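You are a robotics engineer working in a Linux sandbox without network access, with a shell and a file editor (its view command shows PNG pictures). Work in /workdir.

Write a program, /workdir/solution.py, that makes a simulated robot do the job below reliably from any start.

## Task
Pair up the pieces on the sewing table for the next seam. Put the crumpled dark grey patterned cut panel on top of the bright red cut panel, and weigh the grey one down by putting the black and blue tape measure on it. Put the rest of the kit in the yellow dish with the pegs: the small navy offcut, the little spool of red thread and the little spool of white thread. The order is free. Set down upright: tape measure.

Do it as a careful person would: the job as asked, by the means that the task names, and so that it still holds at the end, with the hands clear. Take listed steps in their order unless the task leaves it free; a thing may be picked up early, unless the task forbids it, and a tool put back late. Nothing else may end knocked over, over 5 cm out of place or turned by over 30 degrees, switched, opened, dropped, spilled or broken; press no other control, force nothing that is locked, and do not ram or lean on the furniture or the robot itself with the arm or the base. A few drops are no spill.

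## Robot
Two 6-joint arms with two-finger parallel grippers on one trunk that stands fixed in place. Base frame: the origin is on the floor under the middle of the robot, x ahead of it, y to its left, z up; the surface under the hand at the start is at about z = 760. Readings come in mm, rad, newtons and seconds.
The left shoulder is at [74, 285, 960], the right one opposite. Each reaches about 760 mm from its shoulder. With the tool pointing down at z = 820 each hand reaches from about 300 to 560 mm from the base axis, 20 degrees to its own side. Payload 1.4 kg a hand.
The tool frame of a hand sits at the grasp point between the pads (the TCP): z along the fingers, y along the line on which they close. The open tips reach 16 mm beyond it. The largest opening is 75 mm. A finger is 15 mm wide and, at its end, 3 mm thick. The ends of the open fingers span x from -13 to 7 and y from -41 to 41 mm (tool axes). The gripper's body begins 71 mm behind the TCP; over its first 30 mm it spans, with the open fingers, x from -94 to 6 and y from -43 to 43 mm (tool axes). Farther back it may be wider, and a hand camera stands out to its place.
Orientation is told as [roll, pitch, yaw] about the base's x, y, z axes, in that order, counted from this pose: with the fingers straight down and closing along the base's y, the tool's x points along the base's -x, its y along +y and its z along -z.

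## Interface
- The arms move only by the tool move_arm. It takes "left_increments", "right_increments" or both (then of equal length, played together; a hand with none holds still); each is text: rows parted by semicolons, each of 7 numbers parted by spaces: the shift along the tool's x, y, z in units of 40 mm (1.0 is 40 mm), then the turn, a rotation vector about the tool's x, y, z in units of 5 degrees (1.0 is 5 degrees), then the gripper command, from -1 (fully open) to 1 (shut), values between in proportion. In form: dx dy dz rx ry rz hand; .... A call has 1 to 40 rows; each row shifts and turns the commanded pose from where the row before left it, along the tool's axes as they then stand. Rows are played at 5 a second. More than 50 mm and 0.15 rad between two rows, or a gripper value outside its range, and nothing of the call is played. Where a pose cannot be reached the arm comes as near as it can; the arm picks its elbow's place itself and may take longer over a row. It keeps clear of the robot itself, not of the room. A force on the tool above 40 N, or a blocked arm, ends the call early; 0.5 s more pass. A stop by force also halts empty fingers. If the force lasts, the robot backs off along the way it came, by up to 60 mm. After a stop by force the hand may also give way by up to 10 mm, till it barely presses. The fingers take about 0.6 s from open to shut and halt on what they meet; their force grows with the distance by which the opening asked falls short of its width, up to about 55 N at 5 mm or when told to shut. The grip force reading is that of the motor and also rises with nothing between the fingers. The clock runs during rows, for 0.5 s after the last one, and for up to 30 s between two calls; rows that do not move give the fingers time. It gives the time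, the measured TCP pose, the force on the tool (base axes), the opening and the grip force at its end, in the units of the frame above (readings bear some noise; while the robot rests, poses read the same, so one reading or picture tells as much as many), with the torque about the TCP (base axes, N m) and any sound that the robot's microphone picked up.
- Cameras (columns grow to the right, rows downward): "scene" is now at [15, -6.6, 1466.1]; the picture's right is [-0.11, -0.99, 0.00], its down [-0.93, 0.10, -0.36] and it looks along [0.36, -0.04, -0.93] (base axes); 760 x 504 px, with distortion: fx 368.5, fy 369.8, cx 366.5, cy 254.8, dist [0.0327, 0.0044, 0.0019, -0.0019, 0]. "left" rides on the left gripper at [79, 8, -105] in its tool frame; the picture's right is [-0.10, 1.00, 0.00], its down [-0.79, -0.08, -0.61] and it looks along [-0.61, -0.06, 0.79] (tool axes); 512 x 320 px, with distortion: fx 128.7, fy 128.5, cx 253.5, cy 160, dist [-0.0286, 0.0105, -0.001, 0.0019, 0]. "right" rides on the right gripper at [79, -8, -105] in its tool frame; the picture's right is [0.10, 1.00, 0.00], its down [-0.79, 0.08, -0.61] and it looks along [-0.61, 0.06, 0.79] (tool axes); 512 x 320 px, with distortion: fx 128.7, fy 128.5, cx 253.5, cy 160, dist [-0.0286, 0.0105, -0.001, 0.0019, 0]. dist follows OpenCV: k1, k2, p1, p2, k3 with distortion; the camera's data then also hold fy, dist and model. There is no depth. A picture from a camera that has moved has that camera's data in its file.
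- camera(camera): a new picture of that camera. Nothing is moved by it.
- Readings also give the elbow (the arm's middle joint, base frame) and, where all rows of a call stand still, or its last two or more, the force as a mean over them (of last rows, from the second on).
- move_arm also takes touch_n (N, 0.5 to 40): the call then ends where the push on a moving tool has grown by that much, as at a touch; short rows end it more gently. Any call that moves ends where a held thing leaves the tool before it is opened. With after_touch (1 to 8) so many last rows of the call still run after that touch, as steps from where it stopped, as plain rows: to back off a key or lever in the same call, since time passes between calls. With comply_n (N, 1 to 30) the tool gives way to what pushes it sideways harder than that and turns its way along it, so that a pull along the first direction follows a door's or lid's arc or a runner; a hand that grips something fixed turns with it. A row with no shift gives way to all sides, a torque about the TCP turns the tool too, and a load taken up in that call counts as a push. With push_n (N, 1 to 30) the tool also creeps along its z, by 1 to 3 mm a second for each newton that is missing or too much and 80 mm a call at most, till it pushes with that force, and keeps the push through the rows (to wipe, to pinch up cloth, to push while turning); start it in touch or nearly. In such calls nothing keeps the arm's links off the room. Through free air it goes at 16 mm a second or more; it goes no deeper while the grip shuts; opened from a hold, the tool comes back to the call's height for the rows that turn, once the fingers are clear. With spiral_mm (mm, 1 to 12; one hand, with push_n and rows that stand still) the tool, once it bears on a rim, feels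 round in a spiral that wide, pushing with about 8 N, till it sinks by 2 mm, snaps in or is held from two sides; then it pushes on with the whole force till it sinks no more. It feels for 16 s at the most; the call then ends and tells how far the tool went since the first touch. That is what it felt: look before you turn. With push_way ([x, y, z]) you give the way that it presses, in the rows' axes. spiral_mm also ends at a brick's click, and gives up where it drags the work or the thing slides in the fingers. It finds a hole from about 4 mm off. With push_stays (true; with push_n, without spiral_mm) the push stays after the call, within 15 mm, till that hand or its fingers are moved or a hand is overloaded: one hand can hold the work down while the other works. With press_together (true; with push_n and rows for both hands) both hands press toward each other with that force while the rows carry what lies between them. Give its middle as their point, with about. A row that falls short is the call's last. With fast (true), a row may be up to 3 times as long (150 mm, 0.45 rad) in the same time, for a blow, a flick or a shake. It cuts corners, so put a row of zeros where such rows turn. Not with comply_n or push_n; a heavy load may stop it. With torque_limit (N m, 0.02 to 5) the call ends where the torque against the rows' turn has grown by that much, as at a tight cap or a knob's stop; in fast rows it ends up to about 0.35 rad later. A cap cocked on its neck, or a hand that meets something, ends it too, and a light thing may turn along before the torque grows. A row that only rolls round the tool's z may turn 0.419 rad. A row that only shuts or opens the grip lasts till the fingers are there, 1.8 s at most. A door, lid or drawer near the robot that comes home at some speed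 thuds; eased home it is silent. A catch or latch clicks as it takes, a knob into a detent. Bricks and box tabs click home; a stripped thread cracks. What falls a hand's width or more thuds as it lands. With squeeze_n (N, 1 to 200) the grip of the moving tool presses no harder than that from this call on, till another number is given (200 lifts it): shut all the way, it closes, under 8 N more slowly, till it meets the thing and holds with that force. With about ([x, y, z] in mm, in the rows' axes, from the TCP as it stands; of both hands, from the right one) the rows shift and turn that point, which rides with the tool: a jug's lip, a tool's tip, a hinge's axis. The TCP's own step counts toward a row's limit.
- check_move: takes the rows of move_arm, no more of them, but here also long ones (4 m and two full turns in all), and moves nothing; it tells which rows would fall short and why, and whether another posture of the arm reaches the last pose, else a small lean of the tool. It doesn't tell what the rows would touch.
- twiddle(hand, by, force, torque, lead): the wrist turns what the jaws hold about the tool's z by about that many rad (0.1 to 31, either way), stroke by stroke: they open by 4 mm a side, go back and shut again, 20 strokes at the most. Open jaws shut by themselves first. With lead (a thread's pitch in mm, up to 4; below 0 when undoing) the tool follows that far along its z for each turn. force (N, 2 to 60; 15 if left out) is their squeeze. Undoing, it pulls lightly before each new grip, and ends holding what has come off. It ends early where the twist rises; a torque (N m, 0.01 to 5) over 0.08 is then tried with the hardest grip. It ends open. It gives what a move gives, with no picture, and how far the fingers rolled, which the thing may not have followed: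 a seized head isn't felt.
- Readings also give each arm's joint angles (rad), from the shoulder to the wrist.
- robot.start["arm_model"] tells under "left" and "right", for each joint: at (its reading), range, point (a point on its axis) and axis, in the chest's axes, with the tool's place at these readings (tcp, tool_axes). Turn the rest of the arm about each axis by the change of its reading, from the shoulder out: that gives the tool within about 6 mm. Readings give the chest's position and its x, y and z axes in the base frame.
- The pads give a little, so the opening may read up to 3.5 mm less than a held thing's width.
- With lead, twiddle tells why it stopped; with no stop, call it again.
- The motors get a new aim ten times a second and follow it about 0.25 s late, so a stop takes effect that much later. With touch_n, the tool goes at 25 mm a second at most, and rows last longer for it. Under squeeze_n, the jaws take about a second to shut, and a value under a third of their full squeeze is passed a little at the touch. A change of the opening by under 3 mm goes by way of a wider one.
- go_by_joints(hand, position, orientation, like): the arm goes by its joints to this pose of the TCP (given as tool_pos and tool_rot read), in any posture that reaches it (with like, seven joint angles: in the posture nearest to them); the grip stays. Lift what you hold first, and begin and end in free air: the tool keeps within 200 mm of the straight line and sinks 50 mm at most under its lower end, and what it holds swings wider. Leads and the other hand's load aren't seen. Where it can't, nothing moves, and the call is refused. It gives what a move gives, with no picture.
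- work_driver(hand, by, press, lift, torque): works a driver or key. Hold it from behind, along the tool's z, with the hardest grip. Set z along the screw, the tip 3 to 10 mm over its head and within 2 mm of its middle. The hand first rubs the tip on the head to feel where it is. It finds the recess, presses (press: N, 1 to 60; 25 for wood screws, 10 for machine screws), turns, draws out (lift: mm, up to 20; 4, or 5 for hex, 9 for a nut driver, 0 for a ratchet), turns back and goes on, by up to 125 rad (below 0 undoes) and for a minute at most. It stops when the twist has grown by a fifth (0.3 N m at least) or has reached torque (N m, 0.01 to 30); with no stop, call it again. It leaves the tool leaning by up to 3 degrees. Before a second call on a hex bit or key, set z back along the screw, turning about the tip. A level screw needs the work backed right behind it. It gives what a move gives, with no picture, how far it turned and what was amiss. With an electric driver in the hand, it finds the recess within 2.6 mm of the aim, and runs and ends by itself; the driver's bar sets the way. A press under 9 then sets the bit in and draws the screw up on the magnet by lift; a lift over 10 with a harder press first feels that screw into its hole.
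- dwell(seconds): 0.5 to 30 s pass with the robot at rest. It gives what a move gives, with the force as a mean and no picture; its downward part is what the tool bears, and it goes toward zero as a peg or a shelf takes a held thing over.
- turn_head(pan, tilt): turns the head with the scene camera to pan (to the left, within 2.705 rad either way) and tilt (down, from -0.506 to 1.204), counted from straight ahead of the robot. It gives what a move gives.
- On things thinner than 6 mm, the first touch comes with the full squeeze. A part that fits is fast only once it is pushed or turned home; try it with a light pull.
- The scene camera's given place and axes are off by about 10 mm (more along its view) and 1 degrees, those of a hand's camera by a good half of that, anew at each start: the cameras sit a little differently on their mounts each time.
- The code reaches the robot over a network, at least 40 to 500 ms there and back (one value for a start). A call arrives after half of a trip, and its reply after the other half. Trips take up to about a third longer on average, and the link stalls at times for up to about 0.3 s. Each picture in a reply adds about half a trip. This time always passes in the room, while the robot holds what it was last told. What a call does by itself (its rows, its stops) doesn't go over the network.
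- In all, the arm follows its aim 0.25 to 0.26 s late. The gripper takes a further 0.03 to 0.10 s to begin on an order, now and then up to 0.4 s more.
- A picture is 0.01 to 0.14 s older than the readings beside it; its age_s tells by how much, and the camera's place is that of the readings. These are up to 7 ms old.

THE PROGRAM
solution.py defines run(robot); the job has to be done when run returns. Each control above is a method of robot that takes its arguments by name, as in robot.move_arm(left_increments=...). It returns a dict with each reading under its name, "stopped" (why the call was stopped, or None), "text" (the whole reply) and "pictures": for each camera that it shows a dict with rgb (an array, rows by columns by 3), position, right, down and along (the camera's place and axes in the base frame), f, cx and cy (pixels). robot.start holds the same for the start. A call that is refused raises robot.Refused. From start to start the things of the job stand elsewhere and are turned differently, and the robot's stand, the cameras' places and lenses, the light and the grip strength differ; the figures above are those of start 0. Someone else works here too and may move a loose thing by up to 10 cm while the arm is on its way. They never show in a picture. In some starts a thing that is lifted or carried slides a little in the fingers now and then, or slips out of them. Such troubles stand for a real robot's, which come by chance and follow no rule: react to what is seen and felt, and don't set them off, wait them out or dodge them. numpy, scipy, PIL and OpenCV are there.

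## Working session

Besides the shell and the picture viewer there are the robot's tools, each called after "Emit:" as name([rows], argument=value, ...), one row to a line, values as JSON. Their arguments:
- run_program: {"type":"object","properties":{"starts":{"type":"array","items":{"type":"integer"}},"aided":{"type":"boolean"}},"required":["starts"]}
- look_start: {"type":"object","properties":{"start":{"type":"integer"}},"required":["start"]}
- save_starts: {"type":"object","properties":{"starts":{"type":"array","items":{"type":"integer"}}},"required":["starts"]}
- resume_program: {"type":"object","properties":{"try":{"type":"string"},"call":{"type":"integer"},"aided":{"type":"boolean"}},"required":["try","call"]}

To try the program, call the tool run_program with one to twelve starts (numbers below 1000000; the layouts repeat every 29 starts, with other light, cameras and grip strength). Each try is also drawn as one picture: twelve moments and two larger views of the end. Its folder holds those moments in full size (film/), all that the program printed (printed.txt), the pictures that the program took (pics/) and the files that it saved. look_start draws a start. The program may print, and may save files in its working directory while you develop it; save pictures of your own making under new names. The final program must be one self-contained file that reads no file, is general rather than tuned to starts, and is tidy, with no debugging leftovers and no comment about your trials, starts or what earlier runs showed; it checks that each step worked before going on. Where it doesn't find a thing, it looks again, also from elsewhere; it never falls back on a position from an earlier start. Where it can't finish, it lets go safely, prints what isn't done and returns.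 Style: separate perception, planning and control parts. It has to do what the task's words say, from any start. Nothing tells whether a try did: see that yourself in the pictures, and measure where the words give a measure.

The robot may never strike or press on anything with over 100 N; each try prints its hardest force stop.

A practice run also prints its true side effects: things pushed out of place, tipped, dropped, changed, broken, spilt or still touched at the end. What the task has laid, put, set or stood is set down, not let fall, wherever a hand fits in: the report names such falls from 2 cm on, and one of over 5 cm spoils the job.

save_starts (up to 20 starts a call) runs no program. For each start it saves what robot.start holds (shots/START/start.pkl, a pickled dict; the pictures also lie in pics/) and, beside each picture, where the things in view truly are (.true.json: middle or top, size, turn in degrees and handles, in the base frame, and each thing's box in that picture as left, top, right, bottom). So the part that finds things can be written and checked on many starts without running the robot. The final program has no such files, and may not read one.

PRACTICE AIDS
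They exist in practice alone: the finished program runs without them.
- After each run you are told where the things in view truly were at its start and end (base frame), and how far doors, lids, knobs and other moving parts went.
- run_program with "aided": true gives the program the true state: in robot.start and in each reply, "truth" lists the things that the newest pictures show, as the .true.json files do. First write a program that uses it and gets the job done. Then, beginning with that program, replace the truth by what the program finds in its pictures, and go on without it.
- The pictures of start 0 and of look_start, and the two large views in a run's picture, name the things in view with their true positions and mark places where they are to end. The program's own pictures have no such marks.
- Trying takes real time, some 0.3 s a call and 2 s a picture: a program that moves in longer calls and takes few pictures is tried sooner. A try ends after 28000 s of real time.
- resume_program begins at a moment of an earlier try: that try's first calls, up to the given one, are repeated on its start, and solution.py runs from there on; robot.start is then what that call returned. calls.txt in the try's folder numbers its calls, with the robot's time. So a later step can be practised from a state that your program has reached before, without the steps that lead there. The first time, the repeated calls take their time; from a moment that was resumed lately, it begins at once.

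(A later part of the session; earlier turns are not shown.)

```bash
cd /workdir && cat build.sh && wc -l src/*.py && cat src/a_common.py src/b_perceive.py
```

```text
#!/bin/sh
# ./build.sh -> practice build with logging; ./build.sh final -> final file
cd /workdir; if [ "$1" = final ]; then cat src/[a-e]_*.py > solution.py; else cat src/[a-e]_*.py $1 dev/log.py > solution.py; fi; python -c "import solution"
  164 src/a_common.py
  506 src/b_perceive.py
  463 src/c_plan.py
  146 src/d_control.py
  351 src/e_job.py
 1630 total
"""Pair up two cut panels under a tape measure and tidy the rest of the kit into the peg dish.

Parts: shared geometry, perception, planning, control and the job itself.
Lengths are in mm and angles in degrees, in the robot's base frame, unless said otherwise.
A pose of a hand is an array [x, y, z, yaw, lean, roll]: yaw is the way the hand faces (from its
camera to its fingers), lean tips the fingers that way and roll tips them to the side.
"""
import itertools
from dataclasses import dataclass, replace

import cv2
import numpy as np
from scipy import ndimage
from scipy.spatial import ConvexHull
from scipy.spatial.transform import Rotation

# ======================================================================================
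# Shared geometry
# ======================================================================================

TABLE_Z = 760.0
FULL_OPENING = 75.0
TIP_REACH = 16.0
UP = np.array([0.0, 0.0, 1.0])
FINGERS_DOWN = np.diag([-1.0, 1.0, -1.0])
SIDE = {"left": 1, "right": -1}

GREY, RED, OFFCUT, TAPE, DISH = "grey panel", "red panel", "navy offcut", "tape measure", "dish"
THREADS = {"red spool": "red", "white spool": "white"}
GOALS = {OFFCUT: DISH, GREY: RED, TAPE: GREY, **dict.fromkeys(THREADS, DISH)}
CLOTHS = (GREY, RED, OFFCUT)

BOARD_DEPTH = 320.0
PEG_TOPS = 14.0
TAPE_SIZE = (76.0, 35.0, 65.0)
SPOOL_SIZE = (28.0, 28.0, 43.0)
DISH_SIZE = (130.0, 100.0, 25.0)


def wrap(angle, period=360.0):
    return (angle + period / 2) % period - period / 2


def heading(yaw):
    """The level unit vector that points along yaw."""
    yaw = np.radians(yaw)
    return np.stack([np.cos(yaw), np.sin(yaw), 0 * yaw], -1)


def level_axes(yaw):
    """The ways ahead, to the left and up, as rows."""
    ahead = heading(yaw)
    return np.stack([ahead, np.cross(UP, ahead), 0 * ahead + UP], -2)


def lattice(*counts):
    """All whole-numbered points up to so many steps from zero along each axis."""
    return np.array(list(itertools.product(*(range(-count, count + 1) for count in counts))), float)


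def ring(radius, height, angles):
    return radius * heading(np.asarray(angles, float)) + height * UP


def bearing(vector):
    return np.degrees(np.arctan2(vector[..., 1], vector[..., 0]))


def unit(vector):
    return vector / np.maximum(np.linalg.norm(vector, axis=-1, keepdims=True), 1e-9)


def tool_axes(pose):
    """The tool's axes, as columns, at one pose or many."""
    angles = np.asarray(pose)[..., [3, 5, 4]] * [1, 1, -1]
    turn = Rotation.from_euler("ZXY", angles.reshape(-1, 3), degrees=True).as_matrix()
    return (turn @ FINGERS_DOWN).reshape(angles.shape + (3,))


def pose_of(position, axes, near_yaw):
    yaw, roll, pitch = Rotation.from_matrix(axes @ FINGERS_DOWN).as_euler("ZXY", degrees=True)
    return np.array([*position, near_yaw + wrap(yaw - near_yaw), -pitch, roll])


def shifted(pose, offset):
    moved = np.array(pose, float)
    moved[..., :3] += offset
    return moved


def placed(points, poses):
    """Tool points in the base frame, for one pose or many."""
    return poses[..., None, :3] + points @ np.swapaxes(tool_axes(poses), -1, -2)


@dataclass
class Thing:
    """A thing on the table, as the upright box around it; yaw is the way of its first size.

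    It rests on something floor above the table. A cloth also has cover: the points of the table on
    which it was seen. A tape measure that lies on its side has its foot to the left of yaw.
    """
    name: str
    centre: np.ndarray
    size: tuple
    yaw: float = 0.0
    upright: bool = True
    floor: float = 0.0
    quality: float = 1.0
    cover: np.ndarray = None
    seen_close: bool = False

    @property
    def top(self):
        return self.centre[2] + self.size[2] / 2

    @property
    def corners(self):
        return self.centre + lattice(1, 1, 1) * self.size / 2 @ level_axes(self.yaw)

    def local(self, points):
        return (points - self.centre) @ level_axes(self.yaw).T

    def distance(self, points):
        """The distance of points from the box, below zero inside it."""
        excess = np.abs(self.local(points)) - np.array(self.size) / 2
        return np.linalg.norm(np.maximum(excess, 0), axis=-1) + np.minimum(excess.max(-1), 0)

    def margin(self, points):
        """How far points lie inside the thing's outline, seen from above."""
        if self.cover is None:
            return (np.array(self.size[:2]) / 2 - np.abs(self.local(points)[..., :2])).min(-1)
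        sides = ConvexHull(self.cover[:, :2]).equations
        return -(points[..., :2] @ sides[:, :2].T + sides[:, 2]).max(-1)

    def moved(self, offset):
        return replace(self, centre=self.centre + offset,
                       cover=None if self.cover is None else self.cover + offset)


@dataclass
class Seam:
    """The line on which the dark front board meets the pale top that bears the machine."""
    normal: np.ndarray
    offset: float

    def depth(self, points):
        return points @ self.normal - self.offset


@dataclass
class Table:
    """What is known of the sewing table: its seam and the things on it, by name."""
    seam: Seam
    things: dict

    def correct(self, offset):
        """Shifts all that only the head camera has seen."""
        self.seam.offset += self.seam.normal @ offset
        self.things = {name: thing if thing.seen_close else thing.moved(offset)
                       for name, thing in self.things.items()}


MOUNT = Thing("robot's mounting plate", np.array([0.0, 0.0, 840.0]), (336.0, 800.0, 80.0))


# ======================================================================================
# Perception
# ======================================================================================

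CELL = 2.0    # the spacing of the points at which the table is searched


def ramp(value, low, high):
    return np.clip((value - low) / (high - low), 0, 1)


def blur(image, sigma):
    return cv2.GaussianBlur(image.astype(np.float32), (0, 0), sigma)


class Picture:
    """One camera picture, as maps of how much each pixel has of the colours that matter."""

    def __init__(self, data, correction=0.0):
        self.data = data
        self.position = np.array(data["position"]) + correction
        self.close = bool(self.position[2] < TABLE_Z + 450)
        self.axes = np.array([data["right"], data["down"], data["along"]])
        self.channels = blur(data["rgb"], 0.6).transpose(2, 0, 1)
        red, green, blue = np.log(self.channels + 8)
        light, warm, cool = (red + green + blue) / 3, red - green, blue - green
        plain = (np.abs(warm) < 0.25) & (np.abs(cool) < 0.25)
        pale = plain & (light >= np.percentile(light[plain], 80))
        cool = cool - np.clip(np.median(cool[pale]) + 0.07, -0.04, 0.04)
        self.maps = {
            "light": light,
            "hidden": np.zeros(light.shape, np.float32),
            "red": ramp(warm + 0.7 * np.minimum(cool, 0), 0.35, 0.7),
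            "yellow": ramp(cool, -0.3, -0.6) * ramp(warm, 0.42, 0.3),
            "blue": ramp(cool - warm, -0.05, 0.55) * ramp(cool, -0.05, 0.1),
            "navy": ramp(cool, 0.08, 0.24) * ramp(warm, 0.2, 0.08) * ramp(light, 4.7, 4.4),
            "grey": ramp(cool, -0.03, 0.05) * ramp(warm, 0.45, 0.25) * ramp(light, 5.3, 5.1),
            "white": ramp(np.hypot(warm - 0.02, cool + 0.04), 0.22, 0.11) * ramp(light, 3.6, 4.1),
        }
        thin_lines = cv2.morphologyEx(self.maps["blue"], cv2.MORPH_TOPHAT, np.ones((7, 7)))
        self.maps["near blue"] = cv2.dilate(np.minimum(self.maps["blue"] + self.close * thin_lines, 1), None)

    def pixels(self, points):
        data = self.data
        x, y, z = np.moveaxis((points - self.position) @ self.axes.T, -1, 0)
        x, y = x / np.maximum(z, 1), y / np.maximum(z, 1)
        k1, k2, p1, p2, k3 = data["dist"]
        r2 = np.minimum(x * x + y * y, 9)
        radial = 1 + r2 * (k1 + r2 * (k2 + r2 * k3))
        column = data["f"] * (x * radial + 2 * p1 * x * y + p2 * (r2 + 2 * x * x)) + data["cx"]
        row = data["fy"] * (y * radial + p1 * (r2 + 2 * y * y) + 2 * p2 * x * y) + data["cy"]
        return np.stack([np.where(z > 1, row, -1), column])

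    def sample(self, points, *colours):
        """The named maps at the places where points appear; zero outside the picture."""
        pixels = self.pixels(points)
        values = [ndimage.map_coordinates(self.maps[colour], pixels, order=1) for colour in colours]
        return values if len(values) > 1 else values[0]

    def contrast(self, points, across):
        """How plainly edges run through the points."""
        sides = self.pixels(np.array([points + across, points - across]))
        steps = [np.subtract(*ndimage.map_coordinates(channel, sides, order=1)) for channel in self.channels]
        return np.sqrt(np.linalg.norm(steps, axis=0)).mean(-1)

    def paint(self, colour, points, value):
        """Sets a map in and around the outline of the points, if they are well before the camera."""
        if (unit(points - self.position) @ self.axes[2]).min() > 0.25:
            outline = cv2.convexHull(self.pixels(points)[::-1].T.round().astype(np.int32))
            self.maps[colour] = np.ascontiguousarray(self.maps[colour])
            cv2.fillConvexPoly(self.maps[colour], outline, value)
            cv2.polylines(self.maps[colour], [outline], True, value, 5)


@dataclass
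class Area:
    """A round part of the table to search, cut down to some depths behind the seam and off one thing."""
    centre: np.ndarray
    radius: float
    seam: Seam = None
    depths: tuple = (-BOARD_DEPTH, 50.0)
    off: Thing = None

    def grid(self, height):
        """A square of points at a height over the table, and which of them belong to the area."""
        steps = np.arange(-self.radius, self.radius + CELL, CELL)
        x, y = np.meshgrid(steps, steps, indexing="ij")
        points = np.stack([x + self.centre[0], y + self.centre[1], 0 * x + TABLE_Z + height], -1)
        inside = np.hypot(x, y) <= self.radius
        if self.seam:
            depth = self.seam.depth(points)
            inside &= (depth > self.depths[0]) & (depth < self.depths[1])
        if self.off:
            inside[inside] = self.off.margin(points[inside]) < -8
        return points, inside


def best_shift(score, steps, counts):
    """The shift with the best score: on a grid of so many steps each way, then on ever finer ones."""
    best, moves = np.zeros(len(counts)), lattice(*counts)
    for scale in (1, 0.6, 0.6, 0.3, 0.3, 0.15):
        shifts = best + scale * moves @ steps
        best, moves = shifts[score(shifts).argmax()], lattice(*np.minimum(counts, 1))
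    return best


FINGER_EDGES = np.array([[(11.3, 38.1, 3.9), (11.3, 46.8, -28.1)], [(11.3, 46.8, -28.1), (11.3, 57.7, -53.1)],
                         [(11.3, 36.3, -8.1), (11.3, 38.8, -53.1)], [(-15.4, 37.5, -3.1), (-32.5, 37.5, -30.1)]])


def camera_shift(views):
    """How far a hand's camera sits from its given place, in tool axes.

    views are pictures of the fully open fingers, each with the hand's pose.
    """
    edges = np.concatenate([FINGER_EDGES, FINGER_EDGES * [1, -1, 1]])
    points = np.linspace(edges[:, 0], edges[:, 1], 10).reshape(-1, 3)

    def score(shifts):
        return sum(picture.contrast(placed(points - shifts[:, None], pose), 1.4 * tool_axes(pose)[:, 1])
                   for picture, pose in views)

    picture, pose = views[0]
    return best_shift(score, np.diag([1.4, 1.4, 2.6]) @ picture.axes @ tool_axes(pose), (9, 9, 9))


def behind_mount(picture, points):
    """Whether the robot's mounting plate hides the points from the camera."""
    if picture.position[2] < MOUNT.top:
        return np.zeros(points.shape[:-1], bool)
    share = (MOUNT.top - points[..., 2:]) / (picture.position[2] - points[..., 2:])
    return MOUNT.distance(points + share * (picture.position - points)) < 12


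def find_seam(picture):
    """The longest straight border with dark in front of it and pale behind it."""
    def contrast(yaw, offsets):
        along = np.arange(-800, 800, 8)[:, None] * heading(yaw + 90)
        points = offsets[:, None, None] * heading(yaw) + along + TABLE_Z * UP
        score = 1.0
        for gap in (5, 14):
            front = picture.sample(points - gap * heading(yaw), "light")
            back, white = picture.sample(points + gap * heading(yaw), "light", "white")
            score = score * ramp(back - front, 0.1, 0.9) * white * (front > 0)
        return 8 * score.sum(-1)

    yaw, offset = 0.0, 550.0
    for yaws, offsets in ((np.arange(-70, 70, 1.0), np.arange(-300, 300, 4.0)),
                          (np.arange(-1, 1, 0.1), np.arange(-10, 10, 0.5))):
        scores = np.array([contrast(yaw + change, offset + offsets) for change in yaws])
        i, j = np.unravel_index(scores.argmax(), scores.shape)
        yaw, offset = yaw + yaws[i], offset + offsets[j]
    return Seam(heading(yaw), offset) if scores.max() > 200 else None


# ---- Cloth: patches of one colour, seen from straight above ----


def disc(diameter):
    cells = 2 * int(diameter / CELL / 2) + 1
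    return cv2.getStructuringElement(cv2.MORPH_ELLIPSE, (cells, cells))


def patches(picture, area, colour, height, narrowest):
    """The points of each patch of a colour, with its print filled in; the largest comes first.

    A patch may go on behind what is marked as hidden.
    """
    points, inside = area.grid(height)
    inside &= ~behind_mount(picture, points)

    def filled(values):
        mask = ((blur(values, 1.2) > 0.5) & inside).astype(np.uint8)
        holes, _ = ndimage.label(cv2.morphologyEx(mask, cv2.MORPH_CLOSE, disc(10)) == 0)
        return ((holes == 0) | (np.bincount(holes.ravel())[holes] * CELL**2 < 800)).astype(np.uint8)

    seen, hidden = picture.sample(points, colour, "hidden")
    whole = cv2.morphologyEx(filled(np.maximum(seen, hidden)), cv2.MORPH_OPEN, disc(narrowest))
    labels, count = ndimage.label(whole)
    labels *= filled(seen * (1 - hidden))
    return sorted((points[labels == label + 1] for label in range(count)), key=len, reverse=True)


def cloth(name, points, height):
    _, sides, yaw = cv2.minAreaRect(points[:, :2].astype(np.float32))
    centre = np.array([*points.mean(0)[:2], TABLE_Z + height / 2])
    return Thing(name, centre, (max(sides), min(sides), height), yaw + 90 * (sides[1] > sides[0]),
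                 cover=points)


def sized(found, least, most=np.inf):
    return [points for points in found if least < len(points) * CELL**2 < most]


def find_red_panel(picture, area):
    parts = sized(patches(picture, area, "red", 8, 14), 900)
    if sum(map(len, parts)) * CELL**2 < 2500:
< truncated lines 374-379 >
...cture, area):
    """Once it has been laid on the board, it stands in higher folds."""
    for points in sized(patches(picture, area, "grey", 8, 26), 1800, 25000):
        if picture.sample(points, "navy").mean() < 0.4:
            if area.seam.depth(points).mean() > -40:
                return cloth(GREY, points, 26)
            view = picture.position - points
            return cloth(GREY, points + 14 * view / view[:, 2:], 56)
    return None


def find_offcut(picture, area, least=1000):
    """The largest patch that is evenly navy, as the tape measure's case is not."""
    for points in sized(patches(picture, area, "navy", 3, 18), least, 8000):
        navy, blue = picture.sample(points, "navy", "blue")
        if navy.mean() > 0.88 and np.ptp(np.percentile(blue, (15, 85))) < 0.35:
            return cloth(OFFCUT, points, 6)
    return None


# ---- Rigid things: a model of their looks, tried at many places ----


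def best_fit(picture, likeness, places, step, turn=0.0):
    """The centre and yaw with the best likeness, and that likeness: the most promising places, refined.

    From close up, the apparent size also tells how far along the line of sight the thing is.
    """
    if not len(places):
        return None, None, -np.inf

    def shifted_place(place, shifts):
        centres = place[:3] + shifts[:, :3] * [1, 1, 0]
        return centres + shifts[:, 2:3] * unit(picture.position - centres), place[3] + shifts[:, 3]

    def refined(place):
        def score(shifts):
            return likeness(*shifted_place(place, shifts)) - (shifts[:, 2] / 90)**2

        steps = np.diag([0.6 * step, 0.6 * step, 8.0, 0.6 * turn])
        shift = best_shift(score, steps, (1, 1, int(picture.close), int(turn > 0)))[None]
        return tuple(value[0] for value in (*shifted_place(place, shift), score(shift)))

    scores = np.concatenate([likeness(part[:, :3], part[:, 3])
                             for part in np.array_split(places, len(places) // 2000 + 1)])
    fits = []
    for _ in range(6):
        place = places[scores.argmax()]
        close = np.linalg.norm((places - place)[:, :2], axis=1) < 3 * step
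        scores[close & (np.abs(wrap((places - place)[:, 3])) <= 2 * turn)] = -np.inf
        fits.append(refined(place))
    return max(fits, key=lambda fit: fit[2])


def places_near(picture, area, colour, height, reach, step, yaws=(0,)):
    """Places [x, y, z, yaw] at a height over the area that have some of a colour within reach."""
    points, inside = area.grid(height)
    near = ndimage.distance_transform_edt(picture.sample(points, colour) < 0.65) * CELL <= reach
    every = np.s_[::int(step / CELL), ::int(step / CELL)]
    spots = points[every][(near & inside)[every]]
    spots = spots[~behind_mount(picture, spots)]
    return np.column_stack([np.repeat(spots, len(yaws), 0), np.tile(yaws, len(spots))])


DISH_TAPER = 3.0     # how far the foot of the dish's wall stands inside its rim


def find_dish(picture, area):
    """Fits the dish's outline, which has yellow inside it and none outside."""
    length, width, height = DISH_SIZE
    steps = np.linspace(-0.36, 0.36, 8)
    half = np.array([(length * s, width / 2, 0, 0, 1, 0) for s in steps]
                    + [(length / 2, width * s, 0, 1, 0, 0) for s in steps])
    sides, outward = np.split(np.concatenate([half, -half]), 2, axis=1)

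    def likeness(centres, yaws):
        normals = outward @ level_axes(yaws)
        rim = centres[:, None] + sides @ level_axes(yaws) + height / 2 * UP
        wall_shows = ((height * normals - DISH_TAPER * UP) * (picture.position - rim)).sum(-1) > 0
        outline = rim - wall_shows[..., None] * 0.9 * (DISH_TAPER * normals + height * UP)
        return sum(-np.sign(gap) * picture.sample(outline + gap * normals, "yellow").mean(-1)
                   for gap in (-6, -1.5, 2.5, 8)) / 2

    places = np.concatenate([places_near(picture, area, "yellow", height / 2 + rise, 40, 10, range(0, 180, 15))
                             for rise in ((-8, 0, 8) if picture.close else (0,))])
    centre, yaw, quality = best_fit(picture, likeness, places, 10, 15)
    return Thing(DISH, centre, DISH_SIZE, yaw, quality=quality) if quality > 0.35 else None


def spool_sides(picture, centres, axes):
    """Axes for each spool, as rows: toward the camera, sideways, and toward its end that shows."""
    view = unit(picture.position - centres)
    facing = (axes * view).sum(-1, keepdims=True)
    axes = np.where(facing < 0, -axes, axes)
    side = unit(np.cross(axes, view))
    return np.stack([np.cross(side, axes), side, axes], -2), np.abs(facing[..., 0])


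def spool_outline(margin, count=6):
    """Points round the two ends and along the two flanks of a spool, as it is seen."""
    radius, arc = SPOOL_SIZE[0] / 2 + margin, np.linspace(-80, 80, count)
    ends = ring(radius, -SPOOL_SIZE[2] / 2 - margin * heading(arc)[:, :1], arc)
    flanks = ring(radius - 1.3, np.linspace(-14, 14, count)[:, None], [90])
    return np.concatenate([ends, -ends, flanks, -flanks])


def spool_likeness(picture, thread, centres, axes, crowded):
    """How much it looks as if a spool of that thread lay along each axis through each centre.

    Where it is crowded, a part of the spool may be hidden.
    """
    end = SPOOL_SIZE[2] / 2
    turned, facing = spool_sides(picture, centres, axes)

    def seen(points, *colours):
        return picture.sample(centres[:, None] + points @ turned, *colours)

    inner, outer = (seen(spool_outline(margin), "light", "red", "yellow") for margin in (-2.5, 3))
    step, red, yellow = np.subtract(inner, outer)
    edges = np.tanh(np.maximum(step, -0.6 * step) / 0.4 + 2 * np.maximum(red - yellow, 0))
    edges = edges.reshape(-1, 4, 6).mean(-1)
    cap_light, cap = seen(ring(9, end, range(0, 360, 45)), "light", "white")
    hole = np.tanh((cap_light.min(-1) - seen(ring(0, end, [0]), "light")[:, 0]) / 0.15)
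    cap_shows = ramp(facing, 0.15, 0.4)
    red, white = seen(np.concatenate([ring(12.7, z, (-40, 0, 40)) for z in (-13, -4, 6)]), "red", "white")
    wound = np.sort(red if thread == "red" else white * (1 - red))[:, 4 * crowded:].mean(-1)
    if thread == "red":
        wound = np.minimum(wound * (1.2 + 3 * ramp(facing, 0.9, 0.97)), 1)
    else:
        wound = wound * ramp(red[:, 6:].mean(-1), 0.7, 0.2)
    weakest = edges[:, 1] if crowded else edges[:, [0, 2, 3]].min(-1)
    shape = 0.6 * edges.mean(-1) + 0.4 * weakest + 0.15 * hole * cap_shows
    apart = 1 - seen(spool_outline(7), "red").mean(-1)
    return shape * wound * apart * (1 - cap_shows * (1 - cap.mean(-1)))


def find_spool(picture, area, name, floor=0.0, stood=True):
    """Finds a spool on something floor above the table; in doubt it stands or lies as it did before."""
    thread = THREADS[name]
    diameter, _, length = SPOOL_SIZE
    found = []
    for upright, size in ((True, SPOOL_SIZE), (False, (length, diameter, diameter))):
        def likeness(centres, yaws):
            return spool_likeness(picture, thread, centres, UP if upright else heading(yaws), upright and floor > 0)

        yaws, turn = ((0,), 0) if upright else (range(0, 180, 30), 30)
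        places = places_near(picture, area, thread, floor + size[2] / 2, 16, 4, yaws)
        centre, yaw, quality = best_fit(picture, likeness, places, 4, turn)
        found.append(Thing(name, centre, size, yaw, upright, floor, quality - 0.1 * (upright != stood)))
    spool = max(found, key=lambda spool: spool.quality)
    if spool.quality < 0.42:
        return None
    return snapped(picture, spool) if picture.close else spool


def snapped(picture, spool):
    """The spool, shifted till its outline lies right on the edges in the picture."""
    turned, _ = spool_sides(picture, spool.centre, UP if spool.upright else heading(spool.yaw))
    outline, outer = (spool.centre + spool_outline(margin, 12) @ turned for margin in (0, 1))
    view = unit(spool.centre - picture.position)

    def score(shifts):
        rise = spool.top + shifts[:, 2] - spool.size[2] - spool.floor - TABLE_Z
        return picture.contrast(outline + shifts[:, None], outer - outline) - (rise / 30)**2

    return spool.moved(best_shift(score, np.array([turned[1], np.cross(turned[1], view), 4 * view]), (3, 3, 5)))


def tape_skin():
    """Points on the tape measure, from its hub; their normals, scaled by area; which are blue."""
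    skin = []
    for side in (-1, 1):
        for x, z in itertools.product(np.arange(-20, 21, 5), repeat=2):
            covered = abs(x) < 11 if side > 0 else (abs(x) < 19 and abs(z) < 12)
            if np.hypot(x, z) < 23:
                skin.append([x, 17.3 * side, z, 0, 25 * side, 0, not covered])
        for x, z, _ in heading(np.arange(0, 360, 15)):
            skin.append([25.5 * x, 16.5 * side, 25.5 * z, 18 * x, 16 * side, 18 * z, True])
            skin.append([30.5 * x, 15 * side, 30.5 * z, 0, 30 * side, 0, False])
    for angle, y in itertools.product(np.arange(-40, 221, 7.5), np.arange(-10, 11, 4)):
        x, z, _ = heading(angle)
        button = np.hypot((angle - 53) / 18, y / 8.5) < 1
        radius = 34.5 if button else 32.5
        skin.append([radius * x, y, radius * z, 17 * x, 0, 17 * z, button])
    skin = np.array(skin, float)
    return skin[:, :3], skin[:, 3:6], skin[:, 6] > 0


TAPE_SKIN = tape_skin()


def tape_likeness(picture, centres, axes):
    """How well the blue side plates and button on the black case fit at each centre, with these axes."""
    points, normals, is_blue = TAPE_SKIN
    centres = centres[:, None]
    view = unit(picture.position - centres)
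    shown = np.maximum((view @ axes.transpose(0, 2, 1))[:, 0] @ normals.T, 0)
    met = np.mean(picture.sample(centres + points[is_blue] @ axes, "blue", "near blue", "near blue"), 0)
    blue, light = picture.sample(centres + points[~is_blue] @ axes, "blue", "light")
    wrong = (shown[:, ~is_blue] * np.maximum(blue, 0.5 * ramp(light, 4.6, 5.0))).sum(-1)
    side = unit(np.cross(view, UP))
    around = centres + ring(44, 0, range(0, 360, 20)) @ np.concatenate([side, np.cross(side, view), view], 1)
    apart = ramp((picture.sample(around, "blue") > 0.6).mean(-1), 0.5, 0.1)
    return apart * (shown[:, is_blue] * met).sum(-1) / (shown[:, is_blue].sum(-1) + wrong + 30)


def find_tape(picture, area, stood=True):
    """Finds the tape measure; in doubt it stands or lies as it did before."""
    offcut = find_offcut(picture, replace(area, radius=area.radius + 110), 1600)
    for colour in ("blue", "near blue") if offcut else ():
        picture.paint(colour, offcut.cover, 0)
    length, thickness, tall = TAPE_SIZE
    found = []
    for roll in (0, 90, -90):
        size = TAPE_SIZE if roll == 0 else (length, tall, thickness)
        tipped = Rotation.from_euler("x", roll, degrees=True).as_matrix().T

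        def likeness(centres, yaws):
            return tape_likeness(picture, centres, tipped @ level_axes(yaws))

        places = places_near(picture, area, "near blue", size[2] / 2 + 16, 22, 6, range(0, 360, 20))
        centre, yaw, quality = best_fit(picture, likeness, places - (0, 0, 16, 0), 6, 20)
        quality -= 0.06 * ((roll == 0) != stood)
        if quality > 0.3:
            found.append(Thing(TAPE, centre, size, yaw + 180 * (roll < 0), roll == 0, quality=quality))
    return max(found, key=lambda tape: tape.quality, default=None)


def find_held_tape(picture, pose):
    """Where the hub of an upright tape measure sits between the fingers: [ahead, 0, up], or None."""
    hand = tool_axes(pose * [1, 1, 1, 1, 0, 1]).T * [[-1], [1], [-1]]
    fits = []
    for yaw in (0, 180):
        def score(places):
            pitched = Rotation.from_euler("y", places[:, 3:], degrees=True).as_matrix()
            hubs = pose[:3] + (places[:, :3] - 18 * UP) @ hand
            likeness = tape_likeness(picture, hubs, pitched @ level_axes(yaw) @ hand)
            return likeness - (places[:, 3] / 100)**2 - (places[:, 0] / 100)**2

        place = best_shift(score, np.diag([4.0, 1.2, 3.0, 10.0]), (5, 2, 11, 1))[None]
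        fits.append((score(place)[0], place[0, :3] * [1, 0, 1] - 18 * UP))
    quality, seat = max(fits, key=lambda fit: fit[0])
    return seat if quality > 0.2 else None


# ---- The whole table ----


def find(picture, area, name, last=None):
    """Looks for a thing in an area; last is how it was seen before."""
    floor, stood = (last.floor, last.upright) if last else (0.0, True)
    if name in THREADS:
        return find_spool(picture, area, name, floor, stood)
    area = replace(area, off=None)
    if name == TAPE:
        return find_tape(picture, area, stood)
    if name == GREY:
        return find_grey_panel(picture, replace(area, depths=(-BOARD_DEPTH, 200)))
    return {RED: find_red_panel, OFFCUT: find_offcut, DISH: find_dish}[name](picture, area)


def find_close(picture, table, name, point, radius, last):
    """Looks for a thing round a point, in a picture from a hand."""
    area = Area(point, radius, table.seam, off=table.things.get(RED))
    if name == GREY and TAPE in table.things:
        picture.paint("hidden", table.things[TAPE].corners, 1)
    thing = find(picture, area, name, last)
    return thing and replace(thing, seen_close=True)


def find_spool_anywhere(picture, board, name, dish, last):
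    """A spool loose on the board, likeliest where it was; or in the dish, if a hand may have left it there."""
    was_loose = last is not None and not last.floor
    found = [find_spool(picture, board, name, 0.0, not last or last.upright)]
    if was_loose:
        found.append(find(picture, Area(last.centre, 30), name, last))
    if dish:
        found = [spool for spool in found if spool and dish.margin(spool.centre) < -2]
    if dish and not was_loose:
        kept = find_spool(picture, Area(dish.centre, 66), name, PEG_TOPS)
        found.append(kept if kept and dish.margin(kept.centre) > 5 else None)

    def likelihood(spool):
        unmoved = last is not None and np.linalg.norm(spool.centre - last.centre) < 35
        return spool.quality + 0.15 * unmoved - 0.1 * (spool.floor > 0)

    return max(filter(None, found), key=likelihood, default=None)


def find_all(picture, table):
    """The things that an overview shows. The kit is sought from the red panel on to the right."""
    seam, known = table.seam, table.things
    red = find(picture, Area(seam.normal * seam.offset, 750, seam), RED)
    corner = red.centre if red else seam.normal * seam.offset
    board = Area(corner + 500 * np.cross(seam.normal, UP), 620, seam, off=known.get(RED, red))
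    found = {RED: red} | {name: find(picture, board, name, known.get(name)) for name in (DISH, OFFCUT, TAPE)}
    for name in THREADS:
        found[name] = find_spool_anywhere(picture, board, name, found[DISH], known.get(name))
    if found[TAPE]:
        picture.paint("hidden", found[TAPE].corners, 1)
    found[GREY] = find(picture, Area(corner + 110 * seam.normal, 290, seam), GREY)
    return {name: thing for name, thing in found.items() if thing}
```

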